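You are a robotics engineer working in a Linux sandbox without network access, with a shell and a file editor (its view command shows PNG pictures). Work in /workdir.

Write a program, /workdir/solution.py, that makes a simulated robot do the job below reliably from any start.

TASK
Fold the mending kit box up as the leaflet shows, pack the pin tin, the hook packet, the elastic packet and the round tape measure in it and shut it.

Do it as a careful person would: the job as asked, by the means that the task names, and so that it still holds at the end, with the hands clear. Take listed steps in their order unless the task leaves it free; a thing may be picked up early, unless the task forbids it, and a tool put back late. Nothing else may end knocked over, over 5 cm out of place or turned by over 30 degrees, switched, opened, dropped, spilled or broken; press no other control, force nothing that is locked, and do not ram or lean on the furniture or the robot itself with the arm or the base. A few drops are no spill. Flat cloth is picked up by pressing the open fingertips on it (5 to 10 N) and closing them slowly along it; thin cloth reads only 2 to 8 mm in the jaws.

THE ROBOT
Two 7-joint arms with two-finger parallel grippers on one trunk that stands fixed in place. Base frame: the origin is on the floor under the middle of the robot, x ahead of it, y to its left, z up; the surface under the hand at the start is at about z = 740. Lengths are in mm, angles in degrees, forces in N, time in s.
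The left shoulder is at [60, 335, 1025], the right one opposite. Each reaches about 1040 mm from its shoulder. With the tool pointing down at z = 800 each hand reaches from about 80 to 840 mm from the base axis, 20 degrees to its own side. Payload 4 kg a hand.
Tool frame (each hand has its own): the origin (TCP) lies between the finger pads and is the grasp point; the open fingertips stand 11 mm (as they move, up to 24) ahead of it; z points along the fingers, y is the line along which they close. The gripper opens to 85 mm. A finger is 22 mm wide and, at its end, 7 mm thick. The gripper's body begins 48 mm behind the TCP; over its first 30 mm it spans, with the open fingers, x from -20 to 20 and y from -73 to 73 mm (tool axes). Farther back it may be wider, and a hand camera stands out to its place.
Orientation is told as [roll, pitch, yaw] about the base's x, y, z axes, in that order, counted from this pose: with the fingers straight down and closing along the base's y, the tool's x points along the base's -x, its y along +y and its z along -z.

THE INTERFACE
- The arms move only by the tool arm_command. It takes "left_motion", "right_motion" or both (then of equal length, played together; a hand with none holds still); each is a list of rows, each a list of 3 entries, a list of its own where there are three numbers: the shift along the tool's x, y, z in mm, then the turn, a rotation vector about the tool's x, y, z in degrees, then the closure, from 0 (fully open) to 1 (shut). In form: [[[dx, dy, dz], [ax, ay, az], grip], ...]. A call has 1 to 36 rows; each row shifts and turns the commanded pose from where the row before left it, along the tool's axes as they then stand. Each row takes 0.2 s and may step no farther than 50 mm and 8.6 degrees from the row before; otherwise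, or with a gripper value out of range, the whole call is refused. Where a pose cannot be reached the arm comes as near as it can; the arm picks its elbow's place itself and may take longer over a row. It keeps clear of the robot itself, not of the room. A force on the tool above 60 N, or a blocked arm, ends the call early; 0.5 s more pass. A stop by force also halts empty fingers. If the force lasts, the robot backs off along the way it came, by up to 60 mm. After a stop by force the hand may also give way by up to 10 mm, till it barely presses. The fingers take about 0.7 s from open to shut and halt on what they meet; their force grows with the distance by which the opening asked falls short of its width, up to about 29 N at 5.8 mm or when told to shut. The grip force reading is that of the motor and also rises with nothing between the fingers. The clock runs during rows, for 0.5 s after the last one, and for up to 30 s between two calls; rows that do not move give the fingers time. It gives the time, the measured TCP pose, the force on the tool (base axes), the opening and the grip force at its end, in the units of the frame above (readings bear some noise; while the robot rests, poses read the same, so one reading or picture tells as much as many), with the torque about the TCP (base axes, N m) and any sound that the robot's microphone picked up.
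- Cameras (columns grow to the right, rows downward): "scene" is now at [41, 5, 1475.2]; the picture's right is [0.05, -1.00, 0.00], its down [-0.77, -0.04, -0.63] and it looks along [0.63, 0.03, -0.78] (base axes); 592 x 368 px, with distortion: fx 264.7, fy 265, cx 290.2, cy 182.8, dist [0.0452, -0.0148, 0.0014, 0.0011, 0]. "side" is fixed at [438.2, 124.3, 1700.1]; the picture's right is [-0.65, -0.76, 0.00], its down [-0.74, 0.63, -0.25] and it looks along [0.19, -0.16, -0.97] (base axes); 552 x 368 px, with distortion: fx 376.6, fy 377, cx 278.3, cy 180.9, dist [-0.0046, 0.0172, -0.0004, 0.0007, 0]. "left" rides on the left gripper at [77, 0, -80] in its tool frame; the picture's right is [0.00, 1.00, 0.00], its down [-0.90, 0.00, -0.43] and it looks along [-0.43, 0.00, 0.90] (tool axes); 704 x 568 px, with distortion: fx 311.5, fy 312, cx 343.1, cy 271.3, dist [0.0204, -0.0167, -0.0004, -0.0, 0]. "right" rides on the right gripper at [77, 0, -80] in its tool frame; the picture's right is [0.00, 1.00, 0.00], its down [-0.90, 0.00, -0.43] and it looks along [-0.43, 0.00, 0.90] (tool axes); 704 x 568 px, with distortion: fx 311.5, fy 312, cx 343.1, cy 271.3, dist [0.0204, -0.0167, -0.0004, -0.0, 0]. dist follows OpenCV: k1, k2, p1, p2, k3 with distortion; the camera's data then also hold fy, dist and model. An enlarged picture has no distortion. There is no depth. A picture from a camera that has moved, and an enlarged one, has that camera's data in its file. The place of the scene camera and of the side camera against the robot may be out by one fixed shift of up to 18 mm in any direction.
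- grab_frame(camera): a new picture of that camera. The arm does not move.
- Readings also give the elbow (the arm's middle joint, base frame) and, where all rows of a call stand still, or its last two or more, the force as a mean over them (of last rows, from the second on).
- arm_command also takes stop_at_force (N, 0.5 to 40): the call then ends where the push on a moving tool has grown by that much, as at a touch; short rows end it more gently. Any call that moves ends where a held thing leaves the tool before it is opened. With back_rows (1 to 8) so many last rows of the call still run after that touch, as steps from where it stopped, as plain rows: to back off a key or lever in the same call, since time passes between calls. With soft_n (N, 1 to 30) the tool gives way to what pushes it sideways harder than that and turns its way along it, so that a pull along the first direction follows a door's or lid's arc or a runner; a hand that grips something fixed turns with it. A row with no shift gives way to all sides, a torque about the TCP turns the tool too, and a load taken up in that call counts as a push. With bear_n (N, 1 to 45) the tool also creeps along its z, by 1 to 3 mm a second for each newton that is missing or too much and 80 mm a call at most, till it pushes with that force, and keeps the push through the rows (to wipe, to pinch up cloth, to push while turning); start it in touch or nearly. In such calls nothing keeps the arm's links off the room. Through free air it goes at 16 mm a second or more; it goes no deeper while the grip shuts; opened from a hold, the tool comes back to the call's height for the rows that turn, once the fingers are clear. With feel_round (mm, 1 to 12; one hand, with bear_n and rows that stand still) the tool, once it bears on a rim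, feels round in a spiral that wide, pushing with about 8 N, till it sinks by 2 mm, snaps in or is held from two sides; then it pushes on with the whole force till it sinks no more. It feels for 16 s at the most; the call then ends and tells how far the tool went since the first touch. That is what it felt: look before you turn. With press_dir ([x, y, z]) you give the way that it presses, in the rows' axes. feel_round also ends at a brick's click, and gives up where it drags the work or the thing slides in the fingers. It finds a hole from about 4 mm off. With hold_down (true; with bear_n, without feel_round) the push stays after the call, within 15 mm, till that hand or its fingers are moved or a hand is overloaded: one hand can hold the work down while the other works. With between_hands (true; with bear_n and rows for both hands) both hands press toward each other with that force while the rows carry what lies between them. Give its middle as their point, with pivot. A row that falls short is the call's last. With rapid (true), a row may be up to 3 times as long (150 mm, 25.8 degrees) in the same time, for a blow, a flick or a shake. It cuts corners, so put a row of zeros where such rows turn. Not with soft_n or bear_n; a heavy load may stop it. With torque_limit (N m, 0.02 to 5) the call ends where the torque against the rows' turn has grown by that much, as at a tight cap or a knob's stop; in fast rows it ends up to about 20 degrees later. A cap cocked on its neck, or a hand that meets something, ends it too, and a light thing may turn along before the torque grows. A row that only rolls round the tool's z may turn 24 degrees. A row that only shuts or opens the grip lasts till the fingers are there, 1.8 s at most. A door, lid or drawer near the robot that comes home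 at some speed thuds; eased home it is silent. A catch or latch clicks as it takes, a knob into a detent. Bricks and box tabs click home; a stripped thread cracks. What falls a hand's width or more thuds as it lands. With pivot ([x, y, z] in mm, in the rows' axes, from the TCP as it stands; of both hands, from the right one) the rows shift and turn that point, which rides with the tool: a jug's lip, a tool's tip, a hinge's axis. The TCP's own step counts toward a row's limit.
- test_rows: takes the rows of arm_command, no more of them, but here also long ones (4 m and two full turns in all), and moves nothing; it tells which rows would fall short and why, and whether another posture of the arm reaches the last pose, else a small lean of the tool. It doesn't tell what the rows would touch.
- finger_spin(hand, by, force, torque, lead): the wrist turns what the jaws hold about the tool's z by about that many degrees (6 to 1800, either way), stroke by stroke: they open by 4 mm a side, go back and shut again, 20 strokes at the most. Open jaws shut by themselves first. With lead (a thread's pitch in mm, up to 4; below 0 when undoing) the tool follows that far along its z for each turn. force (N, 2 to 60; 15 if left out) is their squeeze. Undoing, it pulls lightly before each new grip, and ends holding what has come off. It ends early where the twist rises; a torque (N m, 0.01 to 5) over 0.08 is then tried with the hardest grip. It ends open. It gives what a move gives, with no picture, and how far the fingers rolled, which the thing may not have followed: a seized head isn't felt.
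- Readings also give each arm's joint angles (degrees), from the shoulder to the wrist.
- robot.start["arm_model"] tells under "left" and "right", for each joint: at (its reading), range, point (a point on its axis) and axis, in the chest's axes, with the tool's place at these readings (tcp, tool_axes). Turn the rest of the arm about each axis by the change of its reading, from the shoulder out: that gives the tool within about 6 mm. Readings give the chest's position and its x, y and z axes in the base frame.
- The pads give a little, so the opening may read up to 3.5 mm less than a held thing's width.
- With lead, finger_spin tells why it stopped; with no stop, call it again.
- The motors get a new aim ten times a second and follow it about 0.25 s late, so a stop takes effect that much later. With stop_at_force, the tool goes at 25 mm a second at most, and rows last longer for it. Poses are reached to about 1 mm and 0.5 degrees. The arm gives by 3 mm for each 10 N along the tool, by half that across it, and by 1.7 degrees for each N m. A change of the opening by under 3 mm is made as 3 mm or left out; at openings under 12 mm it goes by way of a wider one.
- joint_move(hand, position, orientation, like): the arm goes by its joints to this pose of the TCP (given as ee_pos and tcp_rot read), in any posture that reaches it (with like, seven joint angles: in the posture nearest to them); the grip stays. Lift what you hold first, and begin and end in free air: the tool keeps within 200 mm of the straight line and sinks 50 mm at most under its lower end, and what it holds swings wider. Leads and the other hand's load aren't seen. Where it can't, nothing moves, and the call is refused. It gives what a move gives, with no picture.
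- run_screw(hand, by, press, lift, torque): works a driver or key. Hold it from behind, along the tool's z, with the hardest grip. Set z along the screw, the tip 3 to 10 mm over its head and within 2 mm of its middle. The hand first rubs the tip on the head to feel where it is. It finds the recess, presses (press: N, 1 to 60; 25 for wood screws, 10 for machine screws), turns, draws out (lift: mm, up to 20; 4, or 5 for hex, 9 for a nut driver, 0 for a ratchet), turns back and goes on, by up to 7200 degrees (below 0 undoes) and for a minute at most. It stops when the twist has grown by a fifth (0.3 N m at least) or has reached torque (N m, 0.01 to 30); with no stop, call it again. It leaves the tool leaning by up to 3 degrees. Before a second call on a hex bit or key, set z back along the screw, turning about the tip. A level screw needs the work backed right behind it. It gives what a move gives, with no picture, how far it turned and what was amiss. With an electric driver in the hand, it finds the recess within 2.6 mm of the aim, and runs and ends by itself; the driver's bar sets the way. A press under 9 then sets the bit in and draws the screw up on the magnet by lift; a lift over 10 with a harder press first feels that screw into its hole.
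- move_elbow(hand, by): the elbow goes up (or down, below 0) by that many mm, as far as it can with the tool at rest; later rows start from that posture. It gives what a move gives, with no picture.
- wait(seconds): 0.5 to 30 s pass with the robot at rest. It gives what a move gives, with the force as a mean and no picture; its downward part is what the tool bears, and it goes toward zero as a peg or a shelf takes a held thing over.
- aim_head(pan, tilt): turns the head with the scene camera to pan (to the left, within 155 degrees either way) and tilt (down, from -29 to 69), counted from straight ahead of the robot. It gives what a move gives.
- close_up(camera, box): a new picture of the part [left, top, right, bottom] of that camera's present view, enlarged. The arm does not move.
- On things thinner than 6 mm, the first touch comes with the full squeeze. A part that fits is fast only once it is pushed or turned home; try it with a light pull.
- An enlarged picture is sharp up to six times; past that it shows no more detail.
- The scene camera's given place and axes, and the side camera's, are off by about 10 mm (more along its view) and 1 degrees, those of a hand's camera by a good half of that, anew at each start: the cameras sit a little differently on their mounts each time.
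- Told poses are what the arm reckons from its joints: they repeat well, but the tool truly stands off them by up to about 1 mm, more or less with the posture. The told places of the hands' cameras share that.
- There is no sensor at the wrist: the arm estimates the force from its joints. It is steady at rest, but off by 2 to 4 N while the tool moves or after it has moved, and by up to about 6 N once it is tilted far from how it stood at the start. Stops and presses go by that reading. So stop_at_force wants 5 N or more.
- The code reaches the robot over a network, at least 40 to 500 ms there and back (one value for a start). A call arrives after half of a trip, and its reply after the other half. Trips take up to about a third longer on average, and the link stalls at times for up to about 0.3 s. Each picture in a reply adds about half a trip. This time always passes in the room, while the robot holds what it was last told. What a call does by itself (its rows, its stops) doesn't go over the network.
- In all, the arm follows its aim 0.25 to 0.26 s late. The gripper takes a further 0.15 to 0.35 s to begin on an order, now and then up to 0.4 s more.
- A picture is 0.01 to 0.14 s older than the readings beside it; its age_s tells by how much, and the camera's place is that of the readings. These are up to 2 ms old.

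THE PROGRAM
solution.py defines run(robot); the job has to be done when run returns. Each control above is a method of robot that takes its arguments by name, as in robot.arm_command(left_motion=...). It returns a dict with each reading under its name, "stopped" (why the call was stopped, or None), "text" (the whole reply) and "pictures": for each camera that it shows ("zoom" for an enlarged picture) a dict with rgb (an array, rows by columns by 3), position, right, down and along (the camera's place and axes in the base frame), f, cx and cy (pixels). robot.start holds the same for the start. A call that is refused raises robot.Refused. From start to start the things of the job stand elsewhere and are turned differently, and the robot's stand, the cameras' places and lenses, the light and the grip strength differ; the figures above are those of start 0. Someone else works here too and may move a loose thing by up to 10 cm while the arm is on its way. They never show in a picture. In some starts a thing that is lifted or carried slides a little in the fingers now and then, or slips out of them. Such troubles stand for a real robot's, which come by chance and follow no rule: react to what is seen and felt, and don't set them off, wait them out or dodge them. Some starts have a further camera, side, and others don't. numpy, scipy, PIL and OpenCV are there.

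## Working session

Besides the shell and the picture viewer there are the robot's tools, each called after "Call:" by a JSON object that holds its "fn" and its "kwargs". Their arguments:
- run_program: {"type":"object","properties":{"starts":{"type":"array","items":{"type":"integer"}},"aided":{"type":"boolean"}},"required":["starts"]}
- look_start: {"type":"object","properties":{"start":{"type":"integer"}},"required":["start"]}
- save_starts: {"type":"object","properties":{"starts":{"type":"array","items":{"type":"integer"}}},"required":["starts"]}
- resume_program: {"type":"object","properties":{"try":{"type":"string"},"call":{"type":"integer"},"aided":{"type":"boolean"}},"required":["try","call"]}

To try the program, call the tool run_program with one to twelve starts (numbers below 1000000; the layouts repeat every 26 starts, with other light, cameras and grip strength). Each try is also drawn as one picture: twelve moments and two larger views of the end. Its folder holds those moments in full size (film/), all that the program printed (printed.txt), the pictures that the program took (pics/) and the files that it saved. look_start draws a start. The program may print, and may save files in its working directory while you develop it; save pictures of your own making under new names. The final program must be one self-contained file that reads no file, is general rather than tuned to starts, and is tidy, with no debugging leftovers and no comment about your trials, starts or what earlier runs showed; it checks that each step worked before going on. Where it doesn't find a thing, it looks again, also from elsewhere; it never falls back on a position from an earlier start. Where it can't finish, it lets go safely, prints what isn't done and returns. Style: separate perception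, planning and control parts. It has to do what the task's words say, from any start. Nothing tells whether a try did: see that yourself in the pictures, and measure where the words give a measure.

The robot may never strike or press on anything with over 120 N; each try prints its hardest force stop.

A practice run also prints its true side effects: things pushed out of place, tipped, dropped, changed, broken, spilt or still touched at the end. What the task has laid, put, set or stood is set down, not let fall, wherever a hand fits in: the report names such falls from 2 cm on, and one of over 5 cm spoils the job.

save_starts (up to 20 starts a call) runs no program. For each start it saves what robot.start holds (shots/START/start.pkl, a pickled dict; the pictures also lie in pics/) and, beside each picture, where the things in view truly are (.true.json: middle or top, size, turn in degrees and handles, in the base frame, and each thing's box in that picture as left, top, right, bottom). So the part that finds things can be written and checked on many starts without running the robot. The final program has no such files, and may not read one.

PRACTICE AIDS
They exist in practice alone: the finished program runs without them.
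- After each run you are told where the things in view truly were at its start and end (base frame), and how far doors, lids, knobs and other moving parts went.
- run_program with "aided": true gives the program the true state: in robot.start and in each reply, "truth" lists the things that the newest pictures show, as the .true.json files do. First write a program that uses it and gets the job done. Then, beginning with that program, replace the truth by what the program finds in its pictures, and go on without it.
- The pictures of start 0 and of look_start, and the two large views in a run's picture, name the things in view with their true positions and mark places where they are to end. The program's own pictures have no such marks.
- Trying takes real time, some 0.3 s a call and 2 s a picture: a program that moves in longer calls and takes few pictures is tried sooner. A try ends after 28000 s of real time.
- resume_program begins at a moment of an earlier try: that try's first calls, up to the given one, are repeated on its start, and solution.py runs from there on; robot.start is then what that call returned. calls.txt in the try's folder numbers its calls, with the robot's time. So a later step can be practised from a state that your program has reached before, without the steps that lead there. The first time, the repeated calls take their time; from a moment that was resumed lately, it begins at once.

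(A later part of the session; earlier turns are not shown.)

```bash
cd /workdir && cat src/35_eyes.py src/40_plan.py src/45_paths.py
```

```text
# ---------------------------------------------------------------- perception: the cameras
class Eyes:
    """Takes the pictures and keeps the errors of the cameras' mounts."""

    def __init__(self, robot):
        self.robot = robot
        self.mounts = {camera: np.zeros(6) for camera in ("left", "right", "scene")}
        self.overview = None

    def grab(self, camera):
        return View(self.robot.grab_frame(camera=camera)["pictures"][camera], self.mounts[camera])

    def zoom(self, points, margin):
        """A close-up by the scene camera that holds these points and so many mm around them."""
        self.overview.set_mount(self.mounts["scene"])
        uv = self.overview.project(np.vstack([points + way * margin for way in np.vstack([np.eye(3), -np.eye(3)])]))
        size = self.overview.red.shape[::-1]
        box = np.r_[np.clip(uv.min(axis=0), 0, np.subtract(size, 40)), np.clip(uv.max(axis=0), 40, size)]
        return View(self.robot.close_up(camera="scene", box=box.tolist())["pictures"]["zoom"], self.mounts["scene"])

    def zoom_on(self, box, margin=25):
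        return self.zoom(box.place(EDGE_PANEL, EDGE_PLACE), margin)

    def find_blank(self, z):
        """The flat blank, searched for all over the table."""
        self.robot.aim_head(pan=0, tilt=53)
        self.overview = self.grab("scene")
        f = search_box(self.overview, Box(Frame(600, 0, 0, 1, z)), np.arange(-180, 180, 4), 300).frame
        box = Box(Frame(f.x, f.y, wrap(f.yaw, 180), 1 if abs(f.yaw) < 90 else -1, z))
        box, support = fit_box(self.zoom_on(box, 40), box, reaches=(15, 8, 5))
        return box if support > 20 else None

    def find_box(self, before, expected, unknown):
        """The box after a step that should have brought some creases to the expected angles; it may have been moved."""
        for attempt in range(4):
            guess = before.changed(angles=expected)
            view = self.zoom_on(guess, 25 + 40 * attempt)
            searched = search_box(view, guess, np.arange(-12, 13, 3) * (1 + attempt), 130)
            fits = [read_box(view, box, unknown) for box in (guess, searched)]
            if expected:
                box, support = read_box(view, before, unknown)
                fits.append((box, support - 30))
            box, support = max(fits, key=lambda fit: fit[1])
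            if support > 120 and np.linalg.norm(box.frame.origin - before.frame.origin) < 25:
                return box
            before = Box((box if support > 60 else searched).frame, before.angles)
        return None

    def find_packed(self, name, box):
        """An item's place inside the box, or None."""
        frame = box.frame
        view = self.zoom(frame.point([(u, v, 25) for u in (-90, 90) for v in (-80, 80)]), 30)
        u, v, _ = np.moveaxis(frame.local(chart_points(frame.z)), -1, 0)
        pose, misfit = find_item(view, name, frame.z + CARD, (np.abs(u) < 84) & (np.abs(v) < 72))
        return pose if misfit < 8 else None

    def find_items(self, names, table, where):
        """The places of those of these items that the scene camera shows."""
        halves = [self.zoom(vec((table.edge, -40 * s, table.z), (950, 660 * s, table.z), (table.edge, 660 * s, table.z)), 10)
                  for s in (1, -1)]
        fits = {name: min((find_item(view, name, table.z, where) for view in halves), key=lambda fit: fit[1]) for name in names}
        return {name: pose for name, (pose, misfit) in fits.items() if misfit < 9}


# ---------------------------------------------------------------- planning: the work place
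class Table:
    """The table's height, near edge and outline, and the leaflet that stands on it."""

    def __init__(self, z, edge, top, leaflet):
        self.z, self.edge, self.leaflet = z, edge, leaflet
        self.top = top * np.uint8(TABLE_X > edge)[:, None]
        self.spots = chart_points(z)

    def near(self, point, radius):
        return np.linalg.norm(self.spots[..., :2] - point[:2], axis=-1) < radius


def rest_pose(hand):
    return vec(400, 470 * SIGN[hand], 1010), tool(90 * SIGN[hand]), OPEN


def stretch(hand, p, R):
    """How far the wrist is from the shoulder in this pose of the tool; it reaches to about 720 mm."""
    return np.linalg.norm(p - R[:, 2] * 309.5 - (60, 335 * SIGN[hand], 1025), axis=-1)


def looking_at(target, R, distance):
    """The pose in which a hand's camera sees this point well clear of the fingers."""
    return target - R @ (vec(-sind(14), 0, cosd(14)) * distance + (77, 0, -80)), R, OPEN


def calibration_poses(hand, frame):
    """Views of the blank from places and directions that differ enough to show up a camera's error."""
    s, poses = SIGN[hand], []
    for along, yaw, lean_v, lean_u in ((180, 90, 20, 0), (90, 180, 10, -5), (-50, 90, 30, -15), (40, 0, 10, -15)):
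        target = frame.point((0, 64 + along * s * frame.side, 0))
        target[:2] = min(target[0], 620), s * max(s * target[1], -90)
        poses.append(looking_at(target, tool(yaw * s, lean_v * s, lean_u), 200))
    return poses


def work_place(frame, table):
    """Where the blank is best folded: within both arms' reach, short of the leaflet, and square to the robot.

    The near flaps lie either well on the table or well over its edge, so that no fingertip catches on that edge.
    """
    farthest = min(570, table.leaflet[:, 0].min(initial=2000) - 215)
    if table.edge + 152 <= farthest:
        x = np.clip(535, table.edge + 152, farthest)
    else:
        x = max(min(table.edge + 106, farthest), table.edge + 45)
    return Frame(x, -45 * frame.side, 1.5 * frame.side, frame.side, frame.z)


def between(start, end, part):
    return Frame(*(a + (b - a) * part for a, b in zip((start.x, start.y, start.yaw), (end.x, end.y, end.yaw))),
                 start.side, start.z)


def in_the_way(points, frame, place, margin=0.0):
    """Whether an item at these points would be met by the blank on its way to the work place, or by the work."""
    met = False
    for f, low, high, half in ([(between(frame, place, part), -235, 362, 190) for part in np.linspace(0, 1, 6)]
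                               + [(place, -200, 330, 200), (place, -370, 480, 75)]):
        u, v, _ = np.moveaxis(f.local(points), -1, 0)
        met = met | ((np.abs(u) < half + margin) & (v > low - margin) & (v < high + margin))
    return met


def spare_spot(hand, pose, others, table, unwanted):
    """The nearest free spot for an item at which this hand can take it up again straight from above."""
    reach = stretch(hand, table.spots + UP * 25, DOWN)
    free = (reach > 400) & (reach < 670) & (table.spots[..., 1] * SIGN[hand] > 120) & ~unwanted
    free &= cv2.distanceTransform(table.top, cv2.DIST_L2, 5) * 4 > 55
    for other in others:
        free &= ~table.near(other, 105)
    for point in table.leaflet[:40:3]:
        free &= ~table.near(point, 120)
    if not free.any():
        raise Trouble("there is no free spot on the table")
    return min(table.spots[free], key=lambda spot: np.linalg.norm(spot[:2] - pose[:2]))


def drag_spots(frame, table_edge, ends=(278, -143)):
    """Where the lid hand and the front hand press on the blank: as far apart as the table under it allows."""
    def spot(end):
        options = [vec(u, v, CARD) for v in np.linspace(end, 64, 24) for u in (0, 22, 44)]
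        return next((p for p in options if frame.point(p)[0] > table_edge + 25), options[-1])

    return {frame.lid_hand: spot(ends[0]), frame.front_hand: spot(ends[1])}


# ---------------------------------------------------------------- planning: taking and carrying items
def hand_points(width):
    """Points on the outside of the hand, in the tool's frame."""
    tip, points = tip_length(width), []
    for s in (-1, 1):
        points += [(x, s * (width / 2 + out), z) for x in (-11, 0, 11) for out in (0, 7) for z in np.arange(tip, tip - 41, -8)]
        points += [(x, s * np.interp(z, [-60, tip - 40], [62 + width / 8, width / 2 + 12]), z)
                   for x in (-18, 0, 18) for z in np.arange(tip - 45, -81, -10)]
    for y in (-25, 0, 25):
        points += [(x, y, z) for x, z in ((-55, -80), (-55, -100), (-55, -120), (60, -70), (92, -65), (92, -95))]
        points += [(80, y * 1.8, z) for z in (-125, -150, -170)]
    points += [(47 * cosd(a), 47 * sind(a), z) for a in range(0, 360, 30) for z in range(-90, -300, -25)]
    return np.array(points)


def obstacles(box, items, table):
    """Points on everything that a hand has to keep clear of."""
    flat = np.stack(np.meshgrid(np.arange(-136.0, 137, 8), np.arange(-180.0, 309, 8)), -1).reshape(-1, 2)
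    flat = flat[panel_at(flat) >= 0]
    card = np.vstack([box.place(panel_at(flat), np.insert(flat, 2, 0, axis=1)), box.place(EDGE_PANEL, EDGE_PLACE)])
    rims = [item_shape(name, pose, table.z) for name, pose in items.items()]
    rims = [rim + (np.roll(rim, 1, axis=0) - rim) * part for rim in rims for part in np.arange(0, 1, 0.2)]
    return cKDTree(np.vstack([card[card[:, 2] > table.z + 8], table.leaflet, *rims]))


class Grasp:
    """A way to take an item: the tool's pose, the item's width between the pads, and the opening beforehand."""

    def __init__(self, centre, yaw, lean, width):
        flat = tool(yaw)
        self.yaw, self.lean, self.width, self.wide = yaw, lean, width, min(OPEN, width + 24)
        self.R = turn(flat[:, 1], lean) @ flat
        beyond = (7.5 - 11 * abs(sind(lean))) / cosd(lean)
        self.offset = UP * 11 + self.R[:, 2] * (beyond - tip_length(width))
        self.p = centre + self.offset


def best_grasp(hand, name, pose, z, things):
    """The grasp that is within reach and clear of other things; upright and across the short side if it can be."""
    length, width, is_round, _ = ITEMS[name]
    s = SIGN[hand]
    turns = [(a, width) for a in range(0, 360, 15)] if is_round else [(pose[2] + 90 * k, (width, length)[k % 2]) for k in range(4)]

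    def cost(g):
        room = min(things.query(hand_points(g.wide) @ g.R.T + g.p + UP * up)[0].min() for up in (0, 20, 50, 90))
        reach = max(stretch(hand, g.p + UP * up, g.R) for up in (0, 70))
        return (abs(g.lean) + (g.width - width) + abs(g.yaw * s - 100) / 30
                + 8 * max(0, reach - 700) + 0.5 * max(0, 25 - room) + 15 * max(0, 7 - room))

    options = [Grasp(vec(*pose[:2], z), 120 * s + wrap(yaw - 120 * s), lean, across)
               for yaw, across in turns for lean in (0, -18, 18, -28, 28, -38, 38)]
    return min((g for g in options if -5 < g.yaw * s < 235), key=cost)


# Where each item goes in the box, and the yaw of the hand that lays it there.
SLOTS = {"pin tin": (-33, 36, 90), "hook packet": (-37, -25, 180), "elastic packet": (37, -25, 180), "tape measure": (32, 36, 90)}


def in_body(pose, frame):
    u, v, _ = frame.local((*pose[:2], 0))
    return abs(u) < 86 and abs(v) < 76


def clear_of_walls(name, pose, frame):
    """Whether an item in the box leaves room for the lid's wings and flap."""
    u, v, _ = frame.local(item_shape(name, pose, frame.z)).T
    return np.abs(u).max() < 77 and v.min() > -58


def way_to_slot(hand, grasp, name, frame, table):
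    """The poses that take an item low over the table, round the open lid, and over a wall to above its slot."""
    s, (u, v, yaw) = SIGN[hand], SLOTS[name]
    start, goal = frame.local(grasp.p - grasp.offset), vec(u, v, 0)
    height = grasp.offset[2]

    def wall_gap(p):
        return max(abs(p[0]) - 88, abs(p[1]) - 78)

    way = [(grasp.p + UP * (64 if wall_gap(start) < 70 else 28), grasp.R)]
    R = tool(frame.yaw + yaw * s)
    if start[1] > 110:
        side = NEAR if start[0] < -100 and frame.x - 205 > table.edge else FAR
        corners = [(168 * side, min(start[1], 370)), (168 * side, 110), (150 * side, 60)]
        if start[0] * side < 168 and start[1] > 250:
            corners = [(start[0], max(start[1], 370)), (168 * side, 370)] + corners[1:]
        leaning_R = rot_z(frame.yaw) @ tool(90 * s, 22 * s)
        for corner in corners:
            up = 75 if corner[1] < 100 else 40
            way.append((frame.point((*corner, up)) - leaning_R[:, 2] * height, leaning_R))
    else:
        outside = [p for p in np.linspace(start, goal, 60) if wall_gap(p) > 75][-1:]
        way += [(frame.point(p) + UP * (height + 28), R) for p in outside]
        way += [(frame.point(p + unit(goal - p) * 25) + UP * (height + 64), R) for p in outside]
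    return way + [(frame.point(goal) + UP * (height + 64), R)]


# ---------------------------------------------------------------- planning: the hands' poses on the box
def leaning(R, towards, deg):
    """These tool axes with the wrist leaning further towards a level direction."""
    return turn(np.cross(UP, towards), deg) @ R


def fingertip_against(point, normal, R):
    """TCP at which the shut fingertips touch a face at this point."""
    x, y, z = R.T
    stand_off = 7 * abs(normal @ x) + 6.5 * abs(normal @ y) + 4 * np.hypot(normal @ x, normal @ z)
    return point + normal * stand_off - z * (tip_length(0) - 4)


def pad_against(point, normal, R, width, side):
    """TCP at which the tip of the pad that lies towards `side` touches a face at this point."""
    x, y, z = R.T
    stand_off = 9 * abs(normal @ x) + 1.25 * abs(normal @ y) + 2.0
    return point + normal * stand_off - z * (tip_length(width) - 2) - y * np.sign(y @ side) * (width / 2 + 3.25)


def on_flap(radius, angle):
    """(Outwards from the crease, up from the table) of a point of the outer face of a flap at this angle."""
    return radius * cosd(angle) + CARD / 2 * sind(angle), CARD / 2 * (1 - cosd(angle)) + radius * sind(angle)


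FORWARD = vec(0, -1, 0)
ACROSS_FRONT = tool(-180)
SHUTTING_WIDTH = 80.0


class Poses:
    """Poses (position, axes, opening) of the hands on a box with this frame."""

    def __init__(self, frame):
        self.frame = frame

    def tcp(self, point, R, width):
        return (*self.frame.pose(point, R), width)

    def at(self, point, R, width=0, side=(0, 0, 0)):
        """With the lowest edge of a pad at this point."""
        return self.tcp(vec(*point) - pad_corner(R, width, vec(*side)), R, width)

    def aside(self, hand):
        """Off the hand's own end of the box, where it hides nothing of it."""
        if hand == self.frame.lid_hand:
            return self.at((0, 380, 190), tool(110, 35))
        return self.at((0, -270, 150), tool(-110, -35))

    def touching(self, name, spot, angles, R, gap=0.0):
        """With the shut fingertips on a spot of a panel's outer face."""
        point, normal = outer_face(name, spot, angles)
        return self.tcp(fingertip_against(point + normal * gap, normal, R), R, 0)

    def pad(self, crease, out, R):
        """Gives poses of the outer pad from (outwards from a crease, up from the table, lean outwards, opening)."""
        crease, out = vec(*crease, 0), vec(*out, 0)
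        return lambda o, z, lean, width=OPEN: self.at(crease + out * o + UP * z, leaning(R, out, lean), width, out)

    def astride_ear(self, ear, angle, width, up=0.0):
        end, s = (1 if ear[0] == "back ear" else -1), ear[1]
        R, t = panel_pose(ear, {("side", s): 89, ear: angle})
        point = R @ vec(s * 110, end * 119, CARD / 2) + t
        return self.tcp(vec(*point[:2], 14 + tip_length(0) + up), tool(end * (180 - 90 * s + s * max(angle, -12))), width)

    def behind_inner(self, front, curl, lean, gap=0.0):
        angles = {"front": front, "rim": curl, "inner": curl}
        return self.touching("inner", (0, -165), angles, leaning(ACROSS_FRONT, FORWARD, lean), gap)

    def astride_front(self, z, width, tipped=0.0):
        """Over the finished front wall, with the box tipped by so much about that wall's foot."""
        foot, Q = vec(0, -78, 0), rot_x(tipped)
        return self.tcp(foot + Q @ vec(0, 4.8, z + tip_length(0)) + UP * tipped * 0.1, Q @ ACROSS_FRONT, width)

    def under_lid(self, back):
        return self.touching("lid", (0, 240), {"back": back, "lid": back * 0.12}, tool(90, np.interp(back, [25, 90], [60, 40])))

    def inside_lid(self, back, gap=0.0):
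        R = tool(-90, -40)
        point, normal = outer_face("lid", (0, 165), {"back": back})
        return self.tcp(fingertip_against(point - normal * (CARD + gap), -normal, R), R, 0)

    def on_rim(self, tilt, gap=0.0):
        """On top of the front wall, with the box tilted about its back crease."""
        return self.at(vec(0, 76.5, 0) + rot_x(-tilt) @ vec(0, -156.5, 52 + gap), tool(-90, -15))

    def before_front(self, gap, up=0.0):
        R = tool(-180, -62)
        return self.tcp(fingertip_against(vec(0, -78 - gap, 36 + up), FORWARD, R), R, 0)

    def before_flap(self, lid, flap, radius, gap=0.0):
        return self.touching("flap", (0, 268.6 + radius), {"back": 90, "lid": lid, "flap": flap}, tool(-180, -62), gap)

    def behind_lid(self, back, lid, radius, lean, gap=0.0):
        """With the foremost of the open fingers on the lid's outer face."""
        R = tool(180, lean)
        point, normal = outer_face("lid", (0, 125.5 + radius), {"back": back, "lid": lid})
        return self.tcp(pad_against(point + normal * gap, normal, R, SHUTTING_WIDTH, FORWARD), R, SHUTTING_WIDTH)

    def astride_hinge(self, lid, gap=0.0):
        """With one finger on the lid, and the other behind the back wall to keep it upright."""
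        lean = 35 - (lid - 64) * 0.68
        p, R = self.frame.local(self.behind_lid(90, lid, 70, lean)[0]), tool(180, lean)
        behind = pad_against(vec(0, 76.5 + gap, 0), -FORWARD, R, SHUTTING_WIDTH, -FORWARD)
        along = vec(0, -sind(lid), cosd(lid))
        return self.tcp(p + along * (behind[1] - p[1]) / along[1], R, SHUTTING_WIDTH)

    def moved(self, pose, by):
        return pose[0] + self.frame.axes @ vec(*by), pose[1], pose[2]
```

```bash
cd /workdir && cat src/50_arms.py src/55_handle.py src/90_main.py
```

```text
# ---------------------------------------------------------------- control: the arms
def split_turn(hand, R):
    """The tool's lean (a rotation vector) and its yaw, unwrapped to the range of this hand's wrist."""
    z = R[:, 2]
    axis = np.cross(-UP, z)
    size = np.linalg.norm(axis)
    lean = axis / size * np.degrees(np.arctan2(size, -z[2])) if size > 1e-9 else np.zeros(3)
    flat = from_rotvec(lean).T @ R @ DOWN
    middle = 120.0 if hand == "left" else -120.0
    return lean, middle + wrap(np.degrees(np.arctan2(flat[1, 0], flat[0, 0])) - middle)


class Arms:
    """Moves the hands through absolute poses and keeps track of what was commanded."""

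    def __init__(self, robot):
        self.robot = robot
        self.reading = robot.start
        self.pos, self.rot, self.clicks = {}, {}, 0
        self.width = {h: min(OPEN, max(0.0, robot.start[h + "_gripper_width"])) for h in HANDS}
        for hand in HANDS:
            self.adopt(hand)

    def measured(self, hand):
        return vec(*self.reading[hand + "_ee_pos"]), from_rpy(self.reading[hand + "_tcp_rot"])

    def force(self, hand):
        return vec(*self.reading[hand + "_ft_force"])

    def opening(self, hand):
        return self.reading[hand + "_gripper_width"]

    def adopt(self, hand):
        self.pos[hand], self.rot[hand] = self.measured(hand)

    def _steps(self, hand, way, step, swing):
        p0, R0, w0 = self.pos[hand], self.rot[hand], self.width[hand]
        steps = []
        for p, R, w in way:
            (lean0, yaw0), (lean, yaw) = split_turn(hand, R0), split_turn(hand, R)
            angle = np.linalg.norm(lean - lean0) * 0.6 + np.hypot(np.linalg.norm(lean - lean0) * 0.4, yaw - yaw0)
            n = max(1, int(np.ceil(max(np.linalg.norm(p - p0) / step, angle / swing))))
            for t in np.arange(1, n + 1) / n:
                steps.append((p0 + (p - p0) * t,
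                              from_rotvec(lean0 + (lean - lean0) * t) @ rot_z(yaw0 + (yaw - yaw0) * t) @ DOWN,
                              w0 + (w - w0) * t))
            p0, R0, w0 = p, R, w
        return steps

    def _row(self, hand, p, R, width):
        before = self.rot[hand]
        row = [(before.T @ (p - self.pos[hand])).tolist(), rotvec(before.T @ R).tolist(),
               float(np.clip(1 - width / OPEN, 0, 1))]
        self.pos[hand], self.rot[hand], self.width[hand] = p, R, width
        return row

    def follow(self, ways, step=40.0, swing=7.5, still=0, carrying=False, **options):
        """Takes each hand through its list of (position, axes, opening). Gives why it stopped, or None."""
        steps = {h: self._steps(h, way, step, swing) for h, way in ways.items()}
        count = max(map(len, steps.values())) + still
        steps = {h: s + s[-1:] * (count - len(s)) for h, s in steps.items()}
        for first in range(0, count, 36):
            rows = {h + "_motion": [self._row(h, *pose) for pose in s[first:first + 36]] for h, s in steps.items()}
            self.reading = self.robot.arm_command(**rows, **options)
            self.clicks += sum(line.count("click") for line in self.reading["text"].split("\n") if line.startswith("heard"))
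            why = self.reading["stopped"]
            short = [line for line in self.reading["text"].split("\n") if "out of reach" in line]
            if why or short:
                aims = {h: [self.shifted(h, 0)] for h in HANDS}
                for hand in HANDS if why else ways:
                    self.adopt(hand)
                row = re.search(r"row (\d+)", why or "")
                if row and "left the tool" in why and not carrying:
                    # Fingers that only rested on the card have come off it; the move goes on.
                    rest = {h: s[min(first + int(row[1]), count - 1):] for h, s in steps.items()}
                    return self.follow({**aims, **rest}, step, swing, **options)
                return why or short[0]
        return None

    def move(self, ways, free=False, **options):
        """As follow, but a stop is trouble. After a move that ends in free air the tracked pose is trued up."""
        why = self.follow(ways, **options)
        if why:
            raise Trouble(why)
        if free:
            for hand in ways:
                p, R = self.measured(hand)
                if np.linalg.norm(p - self.pos[hand]) > 1.5 or np.linalg.norm(rotvec(R.T @ self.rot[hand])) > 0.7:
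                    self.adopt(hand)

    def start_posture(self):
        """Brings both arms to their rest in a posture from which the wrists can turn far enough either way."""
        for hand in HANDS:
            self.reading = self.robot.joint_move(hand=hand, position=rest_pose(hand)[0].tolist(),
                                                 orientation=[0, 0, 90 * SIGN[hand]], like=[-30, 11, -10, 102, 2, 68, 110])
        for hand in HANDS:
            self.adopt(hand)

    def park(self, *hands):
        """Up, and then aside out of the scene camera's view."""
        self.move({h: [self.shifted(h, UP * max(0, rest_pose(h)[0][2] - 50 - self.pos[h][2])), rest_pose(h)]
                   for h in hands or HANDS}, free=True)

    def back_off(self, *hands):
        """Lets go of whatever these hands touch or grip, and lifts them."""
        for hand in hands:
            self.adopt(hand)
            if self.opening(hand) > 2:
                self.follow({hand: [self.shifted(hand, 0, min(OPEN, self.opening(hand) + 14))]}, still=1)
            self.follow({hand: [self.shifted(hand, UP * 90)]}, step=15)

    def withdraw(self):
        self.back_off(*HANDS)
        self.follow({h: [self.shifted(h, UP * 100), rest_pose(h)] for h in HANDS}, step=25)

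    def fingertip(self, hand):
        """Where the lowest edge of the shut fingers is."""
        p, R = self.measured(hand)
        return p + pad_corner(R, 0, UP)

    def shifted(self, hand, by, width=None):
        return self.pos[hand] + by, self.rot[hand], self.width[hand] if width is None else width

    def make_good(self, hand, limit):
        """Pushes on by as much as the arm has given way, so that the tool gets to where it was sent."""
        goal = self.pos[hand]
        for _ in range(3):
            lag = goal - self.measured(hand)[0]
            spare = limit - np.linalg.norm(self.force(hand))
            if np.linalg.norm(lag) < 1.2 or spare < 2:
                return
            self.move({hand: [self.shifted(hand, lag * min(1.2, spare / 2 / np.linalg.norm(lag)))]}, step=4)

    def wait(self, seconds):
        self.reading = self.robot.wait(seconds=seconds)

    def press(self, hand, newtons, sideways=(0, 0, 0)):
        """Has a hand that touches push down with this force, and sideways with that one."""
        want = UP * newtons - np.asarray(sideways, float)
        for _ in range(4):
            missing = want - self.force(hand)
            if np.abs(missing).max() < 3:
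                return
            self.move({hand: [self.shifted(hand, -missing / (3.0, 3.0, 1.7))]}, step=6)

    def let_up(self, hand):
        """Takes the push off evenly, so that the fingertips do not drag what they stand on."""
        p, _ = self.measured(hand)
        self.move({hand: [(p, self.rot[hand], self.width[hand])]}, step=6)


# ---------------------------------------------------------------- control: the work place and the items
class Bench:
    """Finds its bearings, moves the blank and the items, and keeps track of where they are."""

    def __init__(self, arms, eyes):
        self.arms, self.eyes = arms, eyes
        self.box = self.table = None
        self.items = {}

    def find_blank(self, z):
        for _ in range(3):
            box = self.eyes.find_blank(z)
            if box:
                return box
            self.arms.wait(2)
        raise Trouble("the blank is not to be seen")

    def fingers_over(self, frame, spots, up):
        poses = {}
        for hand, spot in spots.items():
            point = frame.point(spot) + UP * up
            R = tool(90 * SIGN[hand], 28 * SIGN[hand], -np.clip((point[0] - 620) / 5, 0, 30))
            poses[hand] = [(point - pad_corner(R, 0, UP), R, 0)]
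        return poses

    def feel_table(self, frame):
        """The table's height, felt through the middle of the blank's floor."""
        arms, hand = self.arms, frame.front_hand
        spots = {hand: vec(10, 10, CARD)}
        arms.move(self.fingers_over(frame, spots, 150), free=True)
        arms.move(self.fingers_over(frame, spots, 30), free=True)
        if not arms.follow(self.fingers_over(frame, spots, -30), step=4, stop_at_force=7):
            raise Trouble("the table is not to be felt")
        arms.move({hand: [arms.shifted(hand, -UP * 4)]}, step=2)
        arms.press(hand, 12)
        z = arms.fingertip(hand)[2] - CARD + 0.1
        arms.move({hand: [arms.shifted(hand, UP * 30)]}, step=10, free=True)
        arms.park(hand)
        return z

    def take_bearings(self):
        """Feels the table and sets the cameras right by views of the flat blank."""
        arms, eyes = self.arms, self.eyes
        z = self.feel_table(self.find_blank(NOMINAL_TABLE).frame)
        for _ in range(3):
            box = self.find_blank(z)
            shots = [("scene", eyes.zoom_on(box, 30))]
            for hand in HANDS:
                for pose in calibration_poses(hand, box.frame):
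                    arms.move({hand: [pose]}, free=True, still=1)
                    shots.append((hand, eyes.grab(hand)))
                arms.park(hand)
            box, mounts, agreeing = fit_mounts(shots, box)
            if min(agreeing) > 15 and np.median(agreeing) > 60:
                self.box, eyes.mounts = box, mounts
                eyes.overview.set_mount(mounts["scene"])
                top = table_top(eyes.overview, z)
                edge = near_edge([view for _, view in shots[1:]], z) or TABLE_X[np.argmax(top.mean(axis=1) > 0.3)] + 15
                self.table = Table(z, edge, top, find_leaflet(eyes.overview, z))
                return
        raise Trouble("the views of the blank do not agree")

    def locate(self, expected=(), unknown=()):
        """Looks where the box is now, and how far its creases are folded."""
        box = self.eyes.find_box(self.box, expected, unknown)
        if box is None:
            raise Trouble("the box is not to be seen")
        self.box = box
        return box

    def slide_blank(self, place):
        """Draws the flat blank to this place with a fingertip on each end."""
        arms = self.arms
        ends = vec((0, 280, 0), (0, -140, 0))
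        for _ in range(9):
            frame = self.locate().frame
            way = np.linalg.norm(place.point(ends) - frame.point(ends), axis=1).max()
            if abs(frame.x - place.x) < 6 and abs(frame.y - place.y) < 15 and abs(frame.yaw - place.yaw) < 1.5:
                return
            spots = drag_spots(frame, self.table.edge)
            arms.move(self.fingers_over(frame, spots, 70), free=True)
            arms.move(self.fingers_over(frame, spots, 8), step=25, free=True)
            arms.move(self.fingers_over(frame, spots, -7), step=5)
            stages = [between(frame, place, part) for part in np.linspace(0, min(1, 130 / way), 13)[1:]]
            arms.move({hand: [arms.shifted(hand, (f.point(spot) - frame.point(spot)) * 1.1) for f in stages]
                       for hand, spot in spots.items()})
            arms.move({hand: [(*arms.measured(hand), 0)] for hand in HANDS}, step=4)
            arms.move({hand: [arms.shifted(hand, UP * 60 + vec(0, 50 * SIGN[hand], 0))] for hand in HANDS}, step=20, free=True)
            self.box = Box(stages[-1])
        raise Trouble("the blank does not slide to the work place")

    def survey(self, names):
        """Finds these items, with the scene camera or else from above with the hands' cameras."""
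        arms, table = self.arms, self.table
        where = cv2.erode(table.top, np.ones((5, 5)))
        found = self.eyes.find_items(names, table, where)
        for hand, y in [(hand, y * SIGN[hand]) for y in (450, 130) for hand in HANDS]:
            if len(found) < len(names):
                arms.move({hand: [looking_at(vec(620, y, table.z), tool(90 * SIGN[hand], 15 * SIGN[hand], -10), 380)]}, free=True)
                view = self.eyes.grab(hand)
                arms.park(hand)
                fits = {name: find_item(view, name, table.z, where) for name in names if name not in found}
                found.update({name: pose for name, (pose, misfit) in fits.items() if misfit < 9})
        self.items.update(found)
        if len(found) < len(names):
            raise Trouble("not to be seen: " + ", ".join(name for name in names if name not in found))

    def hand_for(self, name):
        return "left" if self.items[name][1] > 0 else "right"

    def level_of(self, name):
        """The height of what an item lies on."""
        return self.table.z + CARD * in_body(self.items[name], self.box.frame)

    def grasp_for(self, name):
        others = {other: pose for other, pose in self.items.items() if other != name}
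        return best_grasp(self.hand_for(name), name, self.items[name], self.level_of(name), obstacles(self.box, others, self.table))

    def take(self, name):
        """Grips an item where it lies, after a look from close by. Gives the grasp, or None if it was not there."""
        arms, table, hand = self.arms, self.table, self.hand_for(name)
        grasp = self.grasp_for(name)
        high = max(self.box.place(EDGE_PANEL, EDGE_PLACE)[:, 2].max() + 70, table.z + 130)
        arms.move({hand: [arms.shifted(hand, UP * max(0, high - arms.pos[hand][2]))]})
        for _ in range(3):
            p = grasp.p - grasp.R[:, 2] * 85
            over = p + UP * max(0, high - p[2])
            over[0] -= max(0, stretch(hand, over, grasp.R) - 700) * 1.3
            if np.linalg.norm(p - arms.pos[hand]) > 60:
                arms.move({hand: [arms.shifted(hand, UP * max(0, high - arms.pos[hand][2])), (over, grasp.R, OPEN)]})
            arms.move({hand: [(p, grasp.R, OPEN)]}, free=True, still=1)
            pose, misfit = find_item(self.eyes.grab(hand), name, self.level_of(name), table.near(self.items[name], 170) * table.top)
            if misfit > 12:
                return None
            moved = np.linalg.norm(pose[:2] - self.items[name][:2])
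            self.items[name] = pose
            if self.hand_for(name) != hand:
                return None
            before, grasp = grasp, self.grasp_for(name)
            if moved < 20 and abs(grasp.yaw - before.yaw) < 50 and misfit < 3:
                break
        arms.move({hand: [(grasp.p + UP * 45, grasp.R, grasp.wide), (grasp.p + UP * 22, grasp.R, grasp.wide)]}, step=20, free=True)
        if not arms.follow({hand: [(grasp.p, grasp.R, grasp.wide)]}, step=5, stop_at_force=9):
            arms.move({hand: [arms.shifted(hand, 0, grasp.width - 5)]}, still=2)
            if abs(arms.opening(hand) - grasp.width + 0.5) < 3.2:
                return grasp
        self.let_go(hand, grasp.wide)
        return None

    def let_go(self, hand, width):
        arms = self.arms
        arms.move({hand: [arms.shifted(hand, 0, width)]}, still=1)
        arms.move({hand: [arms.shifted(hand, UP * 25), arms.shifted(hand, UP * 70)]}, step=25, free=True)

    def carry(self, hand, grasp, way, down):
        """Takes the gripped item through these poses, sets it down so far below the last, and tells if all went well."""
        arms, width = self.arms, self.arms.width[hand]
        p, R = way[-1]

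        def holding():
            return arms.opening(hand) > grasp.width - 3.7

        stop = arms.follow({hand: [(*pose, width) for pose in way]}, step=30, carrying=True) or not holding()
        if not stop:
            stop = arms.follow({hand: [(p - UP * (down - rest), R, width) for rest in (12, 6, 0)]}, step=13, carrying=True)
        elif holding() and "left the tool" not in str(stop):
            lowest = self.table.z + grasp.offset[2] - arms.pos[hand][2]
            arms.follow({hand: [arms.shifted(hand, UP * lowest)]}, step=5, carrying=True, stop_at_force=12)
        self.let_go(hand, grasp.width + 8)
        return not stop

    def set_aside(self, name, grasp, unwanted):
        """Moves the gripped item to a spare spot. Tells whether it got there."""
        hand = self.hand_for(name)
        others = [pose for other, pose in self.items.items() if other != name]
        spot = spare_spot(hand, self.items[name], others, self.table, unwanted)
        up = 66 if in_body(self.items[name], self.box.frame) else 28
        way = [(point + grasp.offset + UP * up, grasp.R) for point in (vec(*self.items[name][:2], spot[2]), spot)]
        self.items[name] = vec(*spot[:2], self.items[name][2])
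        return self.carry(hand, grasp, way, up)

    def clear_the_way(self, place):
        """Sets aside the items that the blank or the hands would meet, and brings far ones nearer."""
        def awkward(name):
            point = vec(*self.items[name][:2], 0)
            return in_the_way(point, self.box.frame, place) or stretch(self.hand_for(name), point + UP * (place.z + 90), DOWN) > 700

        for _ in range(6):
            self.survey(ITEMS)
            names = sorted(filter(awkward, self.items), key=lambda name: -abs(self.items[name][1]))
            if not names:
                return
            for name in names:
                grasp = self.take(name)
                if not grasp or not self.set_aside(name, grasp, in_the_way(self.table.spots, self.box.frame, place, 14)):
                    break
            self.arms.park()
            self.locate()
        raise Trouble("the items cannot be set aside")

    def prepare(self):
        self.arms.start_posture()
        self.take_bearings()
        place = work_place(self.box.frame, self.table)
        self.clear_the_way(place)
        self.slide_blank(place)

    def pack(self, name):
        """Lays an item in its slot; one that can only be gripped awkwardly is first moved to a better place."""
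        for attempt in range(7):
            frame = self.box.frame
            if not in_body(self.items[name], frame):
                self.survey([name])
            try:
                grasp = self.take(name)
                if grasp and (grasp.lean or grasp.width > ITEMS[name][1]):
                    self.set_aside(name, grasp, in_the_way(self.table.spots, frame, frame, 14) | self.table.near(self.items[name], 60))
                elif grasp:
                    hand = self.hand_for(name)
                    self.carry(hand, grasp, way_to_slot(hand, grasp, name, frame, self.table), 64 - CARD + 0.5)
            except Trouble:
                self.arms.withdraw()
            self.arms.park()
            frame = self.locate().frame
            pose = self.eyes.find_packed(name, self.box)
            if pose is None:
                self.survey([name])
                continue
            self.items[name] = pose
            in_slot = np.linalg.norm(frame.local((*pose[:2], 0))[:2] - SLOTS[name][:2]) < 10
            if clear_of_walls(name, pose, frame) and (in_slot or attempt > 2):
                return
        raise Trouble(f"the {name} does not get into the box")

    def check_contents(self):
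        for name in ITEMS:
            if self.eyes.find_packed(name, self.box) is None:
                self.survey([name])
                self.pack(name)

# ---------------------------------------------------------------- the job
def run(robot):
    arms = Arms(robot)
    bench = Bench(arms, Eyes(robot))
    folder = Folder(bench)
    steps = [("laying the blank ready", bench.prepare),
             ("folding up the sides", folder.sides),
             ("folding in the front ears", folder.front_ears),
             ("raising the front wall", folder.front_wall),
             ("locking the inner wall", folder.inner_wall),
             ("folding in the back ears", folder.back_ears),
             ("raising the back wall", folder.back_wall),
             ("folding the lid's wings and flap", folder.wings_and_flap),
             *((f"packing the {name}", lambda name=name: bench.pack(name)) for name in ITEMS),
             ("checking the contents", bench.check_contents),
             ("shutting the lid", folder.shut)]
    for number, (_, step) in enumerate(steps):
        try:
            step()
        except (Trouble, robot.Refused) as trouble:
            print(f"Stopped: {trouble}. Not done: " + "; ".join(what for what, _ in steps[number:]) + ".")
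            arms.withdraw()
            return
    print("The box is folded, packed and shut.")
```

```bash
cd /workdir && cat src/dev.py exp.py tmp/lib.py tmp/track.py
```

```text
# ---- development only
_LOG = []
def log(*a):
    _LOG.append(' '.join(str(x) for x in a))
    with open('log.txt', 'w') as f: f.write('\n'.join(_LOG) + '\n')
def log_move(arms, ways):
    r = arms.reading
    extra = [l[:150] for l in r['text'].split('\n') if l.startswith(('left hand','right hand')) or not l.startswith(('left', 'right', 'time', 'chest', 'head', 'stop'))]
    s = f"t{r['time']:.0f}"
    for h in ways:
        p, R = arms.measured(h)
        s += f" {h[0]} {np.round(p).astype(int).tolist()} e{np.round(p - arms.pos[h], 1).tolist()} F{np.round(arms.force(h)).astype(int).tolist()} w{r[h + '_gripper_width']:.0f}".replace(', ', ',')
    log(s, r['stopped'] or '', extra or '')
def short(n): return n.replace('mending kit box', '').strip() or 'box'
def get_truth(arms, cams=('side',)):
    th = {}
    for c in cams:
        for t in arms.robot.grab_frame(camera=c).get('truth', []): th[short(t['name'])] = t
    return th
def show_truth(arms, cams=('side',)):
    th = get_truth(arms, cams); b = th.get('box', {})
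    log('   TRUTH', b.get('centre'), b.get('yaw'), b.get('tilt'), {n: t['now'] for n, t in th.items() if 'now' in t and abs(t['now']) > 1.5})
    return th
PIV = {'box': (0, 0), 'back wall': (0, 76.6), 'front wall': (0, -76.5), 'left side': (-86.5, 0), 'right side': (86.5, 0)}
FLAT = {'lid': (0, 125.6), 'lid flap': (0, 268.6), 'left lid wing': (-82, 197.4), 'right lid wing': (82, 197.4), 'wall top': (0, -125.4), 'inner wall': (0, -132.2)}
def true_frame(th):
    A, B = [], []
    for n, t in th.items():
        p = t.get('pivot', t.get('centre'))
        if n in PIV or (n in FLAT and p[2] < 743): A.append({**PIV, **FLAT}[n]); B.append(p[:2])
    A, B = np.array(A, float), np.array(B, float); a = A - A.mean(0); b = B - B.mean(0)
    yaw = np.degrees(np.arctan2((a[:, 0] * b[:, 1] - a[:, 1] * b[:, 0]).sum(), (a * b).sum())) if len(A) > 2 else th['box']['yaw']
    o = B.mean(0) - rot_z(yaw)[:2, :2] @ A.mean(0); side = 1 if abs(yaw) < 90 else -1
    return Frame(o[0], o[1], wrap(yaw, 180), side, 740.)
import pickle as _pk
_N = [0]
def keep(label, reply, extra=None):
    _N[0] += 1
    d = {k: v for k, v in reply.items() if k != 'text'}; d['label'] = label; d['extra'] = extra
    _pk.dump(d, open('d%03d_%s.pkl' % (_N[0], label), 'wb'))
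    return reply
TNAME = {'front wall': 'front', 'wall top': 'rim', 'inner wall': 'inner', 'back wall': 'back', 'lid': 'lid', 'lid flap': 'flap'}
def crease_of(n, side):
    if n in TNAME: return TNAME[n]
    w = n.split(' ', 1)
    if w[0] in ('left', 'right'): return (w[1].replace('lid ', ''), (-1 if w[0] == 'left' else 1) * side)
TPIV = {'front': (0, -76.5), 'rim': (0, -125.4), 'inner': (0, -132.2), 'back': (0, 76.6), 'lid': (0, 125.6), 'flap': (0, 268.6)}
def true_box(th, prior):
    side = prior.frame.side; ang = dict(prior.angles)
    for n, t in th.items():
        if 'now' in t: ang[crease_of(n, side)] = t['now']
    if 'box' in th: ang['floor'] = th['box'].get('tilt', 0)
    P, Q = [], []
    for n, t in th.items():
        c = crease_of(n, side) if 'now' in t else None
        if c in TPIV or (c and c[0] in ('side', 'wing')):
            uv = TPIV.get(c) or ((86.5 * c[1], 0) if c[0] == 'side' else (82 * c[1], 197.4))
            R, tt = panel_pose(c, ang); P.append(R @ vec(*uv, 1.5) + tt); Q.append(t['pivot'])
    if 'box' in th:
        R, tt = panel_pose('floor', ang); P.append(R @ vec(0, 0, 1.5) + tt); Q.append(th['box']['centre'])
    b0 = Box(Frame(prior.frame.x, prior.frame.y, prior.frame.yaw, side, 740.), ang)
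    if len(P) < 2: return b0
    P, Q = np.array(P), np.array(Q)
    x = solve(lambda x: (b0.changed(x).frame.point(P) - Q)[:, :2].ravel(), np.zeros(3), [200, 200, 60], 50)
    x = solve(lambda x: (b0.changed(x).frame.point(P) - Q)[:, :2].ravel(), x, [200, 200, 60], 2)
    return b0.changed(x)
def nice(box):
    f = box.frame
    nm = lambda c: c if isinstance(c, str) else ''.join(w[0] for w in c[0].split()) + '-+'[c[1] > 0]
    return f"({f.x:.1f},{f.y:.1f},{f.yaw:.1f}) " + ' '.join(f"{nm(c)}={a:.0f}" for c, a in box.angles.items() if abs(a) > 1.5)

def _hook(cls, name, after):
    old = getattr(cls, name)
    def new(self, *a, **k):
        r = old(self, *a, **k); after(self, r, *a, **k); return r
    setattr(cls, name, new)
class _Spy:
    def __init__(self, robot): self._r = robot; self.last = None
    def __getattr__(self, n):
        f = getattr(self._r, n)
        if n in ('grab_frame', 'close_up'):
            def g(**k):
                self.last = keep('zoom' if n == 'close_up' else k['camera'], f(**k)); return self.last
            return g
        if n == 'arm_command':
            def g(**k):
                r = f(**k); self.arms.reading = r; log_move(self.arms, [h for h in HANDS if h + '_motion' in k]); return r
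            return g
        return f
def _state(b):
    _pk.dump(dict(mounts=b.eyes.mounts, table=(b.table.z, b.table.edge, b.table.top, b.table.leaflet), items=b.items, frame=(lambda f: (f.x, f.y, f.yaw, f.side, f.z))(b.box.frame), angles=b.box.angles, width=b.arms.width), open('S%03d.pkl' % _N[0], 'wb'))
def _located(b, box, expected=(), unknown=()):
    th = {short(t['name']): t for t in b.eyes.robot.last.get('truth', [])}
    log('   LOOK', _N[0], nice(box)); _state(b)
    if th:
        t = true_box(th, box); f, g = box.frame, t.frame
        log('   ERR', np.round([f.x - g.x, f.y - g.y, f.yaw - g.yaw], 1), {k: v['now'] for k, v in th.items() if 'now' in v and abs(v['now'] - box.angles.get(crease_of(k, f.side), 0)) > 3})
def dev_hooks():
    global fit_mounts, find_item
    _hook(Bench, 'locate', _located)
    _hook(Arms, '__init__', lambda a, r, robot: setattr(robot, 'arms', a))
    _hook(Bench, 'survey', lambda b, r, names: log('   survey', {n: b.items[n].round().tolist() for n in names}))
    _hook(Bench, 'take', lambda b, g, name: log('   take', name, b.items[name].round(1), g and (round(g.yaw), g.lean, g.width)))
    _hook(Bench, 'take_bearings', lambda b, r: log('   bearings', round(b.table.z, 1), b.table.edge, b.table.leaflet[:, 0].min(initial=2000)))
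    _hook(Eyes, 'find_packed', lambda e, p, name, box: log('   packed', name, None if p is None else box.frame.local((*p[:2], 0))[:2].round(1)))
    _hook(Trouble, '__init__', lambda t, r, why: log('   TROUBLE', why))
    _hook(Folder, 'repeat', lambda k, r, *a: log('   done:', a[-1]))
    fm = fit_mounts
    def fit_mounts(*a):
        r = fm(*a); log('   cal', [int(n) for n in r[2]]); return r
_run = run
def run(robot):
    dev_hooks(); _run(_Spy(robot))
import sys,glob,pickle,time
src=''.join(open(f).read() for f in sorted(glob.glob('/workdir/src/[0-3]*.py'))+['/workdir/src/dev.py']); exec(src)
def draw(view,box,reach=3,s=2):
    im=cv2.resize(view.picture['rgb'],None,fx=s,fy=s,interpolation=cv2.INTER_CUBIC); e=Edges(view,box).find(reach)
    for uv,d,f,o,n in zip(e.uv,e.dark,e.found,e.offset,e.normal):
        p=(uv+.5)*s-.5; cv2.circle(im,tuple(np.int32(p*16)),24,((255,255,0) if d else (255,0,255)) if f else (0,120,255),-1,cv2.LINE_AA,4)
    return im
def loadrun(d):
    out={}
    for f in sorted(glob.glob(d+'/d*.pkl')):
        out.setdefault(f.split('_')[-1][:-4],pickle.load(open(f,'rb')))
    return out
from PIL import Image
def looks(d):
    for f in sorted(glob.glob(d+'/L*.pkl')):
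        r=pickle.load(open(f,'rb')); r['label']=f.split('_')[-1][:-4]
        r['box']=Box(Frame(*r['frame'][:4],r['z']),r['angles']); r['view']=View(r['picture'],r['mount']); yield r
def grid(ims,cols,w,out='/workdir/tmp/a.png'):
    ims=[cv2.resize(i,(w,int(i.shape[0]*w/i.shape[1])),interpolation=cv2.INTER_AREA) for i in ims]; h=max(i.shape[0] for i in ims)
    W=np.zeros((h*((len(ims)+cols-1)//cols),w*cols,3),np.uint8)
    for k,i in enumerate(ims): W[k//cols*h:k//cols*h+i.shape[0],k%cols*w:k%cols*w+w]=i
    Image.fromarray(W).save(out)
np.set_printoptions(linewidth=200,precision=2,suppress=True)
import sys,re,glob
for d in sorted(glob.glob('/workdir/runs/%s_start*'%sys.argv[1])):
    L=open(d+'/log.txt').read().split('\n'); out=[]; errs=[]; last=None
    for i,l in enumerate(L):
        m=re.match(r'   LOOK \d+ \((.*?)\)',l)
        if m:
            p=[float(a) for a in m[1].split(',')]; nxt=next((x for x in L[i+1:i+4] if 'done:' in x or 'packed' in x),'')
            if last and (abs(p[0]-last[0])>3 or abs(p[1]-last[1])>3 or abs(p[2]-last[2])>1.5) and 's-=' in l: out.append('%s %s'%([round(a-b) for a,b in zip(p,last)],nxt.strip()[5:24] or '#%s'%l.split()[1]))
            last=p
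        m=re.match(r'   ERR \[(.*?)\]',l)
        if m: errs.append([float(a) for a in m[1].split()])
    import numpy as np
    print(d[-8:],'median err',np.median(errs,axis=0).round(1) if errs else None,'|',' ; '.join(out))
```

```bash
cd /workdir && python3 tmp/track.py 036; ls runs/036_start12* | head -30; grep -n "done: the inner wall does not stay" runs/036_start12*/log.txt; awk '/done: the inner wall does not stay/{f=1} f{print; n++} n>45{exit}' runs/036_start12*/log.txt | cut -c1-200
```

```text
6_start0 median err [-1.   1.4  0.1] | [0, -4, 0] d hook packet [-39. ; [-1, -4, 0]  the lid's flap doe
_start12 median err [0.  2.8 0. ] | [0, -24, 0] #34 ; [0, -22, 0] #36 ; [3, -16, 1] #39 ; [0, -7, 1]  a back ear does no ; [0, -3, 0]  the lid's flap doe
_start15 median err [-0.2  0.2 -0.1] | [0, -11, 0]  the lid's flap doe
_start16 median err [-1.1 -0.9 -0.2] | [0, -3, 0] d hook packet [-38. ; [0, -5, 0]  the lid's flap doe
6_start2 median err [-0.5  0.   0. ] | [0, 3, 0] d hook packet [-38. ; [0, 4, 0]  the lid's flap doe
6_start9 median err [-1.4  0.7  0.1] | [-3, -1, -2]  a front ear does n ; [0, -4, 0] d hook packet [-39. ; [0, -6, 0]  the lid's flap doe
S018.pkl
S021.pkl
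S022.pkl
S023.pkl
S024.pkl
S025.pkl
S026.pkl
S027.pkl
S028.pkl
S029.pkl
S030.pkl
S031.pkl
S032.pkl
S033.pkl
S034.pkl
S035.pkl
S036.pkl
S037.pkl
S038.pkl
S039.pkl
S040.pkl
S041.pkl
S042.pkl
S043.pkl
S044.pkl
S045.pkl
S046.pkl
S047.pkl
S048.pkl
S052.pkl
179:   done: the inner wall does not stay in its slots
   done: the inner wall does not stay in its slots
t370 l [536,-2,768] e[-0.3,0.0,0.8] F[0,2,3] w0  
t374 l [536,347,955] e[-0.8,0.0,-0.5] F[-1,2,-1] w0  
   LOOK 33 (536.1,-38.8,0.5) fe-=90 be-=-43 s-=90 fe+=89 be+=-43 s+=90 inner=86 front=89 rim=93
   ERR [-0.2  2.6 -0.1] {}
t377 r [536,-121,854] e[-0.3,-1.4,-1.2] F[1,0,-1] w0  
t379 r [538,-118,817] e[0.7,1.3,-0.0] F[2,0,-1] w0  
t380 r [538,-118,799] e[0.3,1.3,0.3] F[2,1,-2] w0  
t382 r [538,-118,788] e[0.4,1.6,7.8] F[-1,-1,15] w0  
t383 r [538,-117,788] e[0.7,2.1,16.4] F[-5,-2,34] w0  
t384 r [538,-118,788] e[2.5,2.8,14.3] F[-1,0,28] w0  
   LOOK 34 (536.3,-62.4,0.5) fe-=90 be-=-43 s-=90 fe+=89 be+=-43 s+=90 inner=86 front=89 rim=93
   ERR [-0.1  3.1  0.2] {}
t385 r [539,-117,788] e[0.9,0.5,0.2] F[1,0,1] w0  
t388 r [543,-337,917] e[0.7,1.5,1.1] F[2,0,-2] w0  
   LOOK 35 (536.8,-62.6,0.6) fe-=90 be-=-43 s-=90 fe+=89 be+=-43 s+=90 inner=86 front=89 rim=93
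   ERR [-0.2  2.7 -0. ] {}
t391 r [538,-145,855] e[0.6,-1.6,-0.7] F[2,0,-1] w0  
t393 r [538,-142,817] e[0.1,0.9,0.1] F[1,0,0] w0  
t394 r [538,-141,800] e[-0.2,2.2,0.3] F[2,0,-1] w0  
t396 r [538,-140,788] e[-0.0,2.8,7.2] F[0,-1,14] w0  
t397 r [539,-140,788] e[0.2,3.2,16.5] F[-4,-2,33] w0  
t398 r [539,-140,788] e[1.7,3.7,14.9] F[-2,0,30] w0  
   LOOK 36 (537.1,-85.1,0.6) fe-=90 be-=-43 s-=90 fe+=89 be+=-43 s+=90 inner=86 front=89 rim=93
   ERR [-0.1  3.1 -0.1] {}
t399 r [538,-138,788] e[-0.3,2.0,-0.3] F[1,0,-1] w0  
t402 r [543,-359,914] e[-0.1,2.4,-1.8] F[0,0,-1] w0  
   LOOK 37 (537.2,-85.1,0.6) fe-=90 be-=-43 s-=90 fe+=89 be+=-43 s+=90 inner=86 front=89 rim=93
   ERR [-0.1  2.8 -0. ] {}
t405 r [538,-167,856] e[-0.4,-1.5,1.0] F[2,0,0] w0  
t406 r [538,-165,817] e[-0.4,0.2,-0.0] F[2,-1,-1] w0  
t408 r [538,-165,816] e[-0.6,1.1,17.3] F[-5,-3,34] w0  
t409 r [538,-165,816] e[1.0,1.8,15.2] F[-1,0,29] w0  
   LOOK 38 (537.2,-84.9,0.6) fe-=90 be-=-43 s-=90 fe+=89 be+=-43 s+=90 inner=86 front=89 rim=93
   ERR [ 0.   2.9 -0.1] {}
t412 l [648,28,834] e[-0.9,1.6,0.2] F[-1,1,0] w44  
t414 l [650,25,780] e[0.1,-1.6,1.2] F[-1,0,2] w44  
t416 l [648,26,779] e[-1.3,-0.6,-0.0] F[-4,3,3] w3  
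t422 l [600,-53,780] e[-0.3,-2.3,0.8] F[2,-2,3] w3  
t430 l [575,-13,780] e[-2.1,-3.1,1.1] F[-4,-4,2] w3  
t431 l [577,-11,779] e[-0.1,-0.9,0.1] F[-2,-1,3] w24  
t432 l [577,-11,834] e[-0.5,-0.8,-0.1] F[-1,0,0] w24  
t436 l [538,300,956] e[0.8,-0.7,0.3] F[0,1,-1] w0  
   LOOK 39 (539.9,-100.7,1.6) fe-=90 be-=-43 s-=90 fe+=89 be+=73 s+=90 inner=86 front=89 rim=93
   ERR [0. 3. 0.] {}
t439 r [536,-166,788] e[-1.0,0.8,5.2] F[0,0,11] w0  
```

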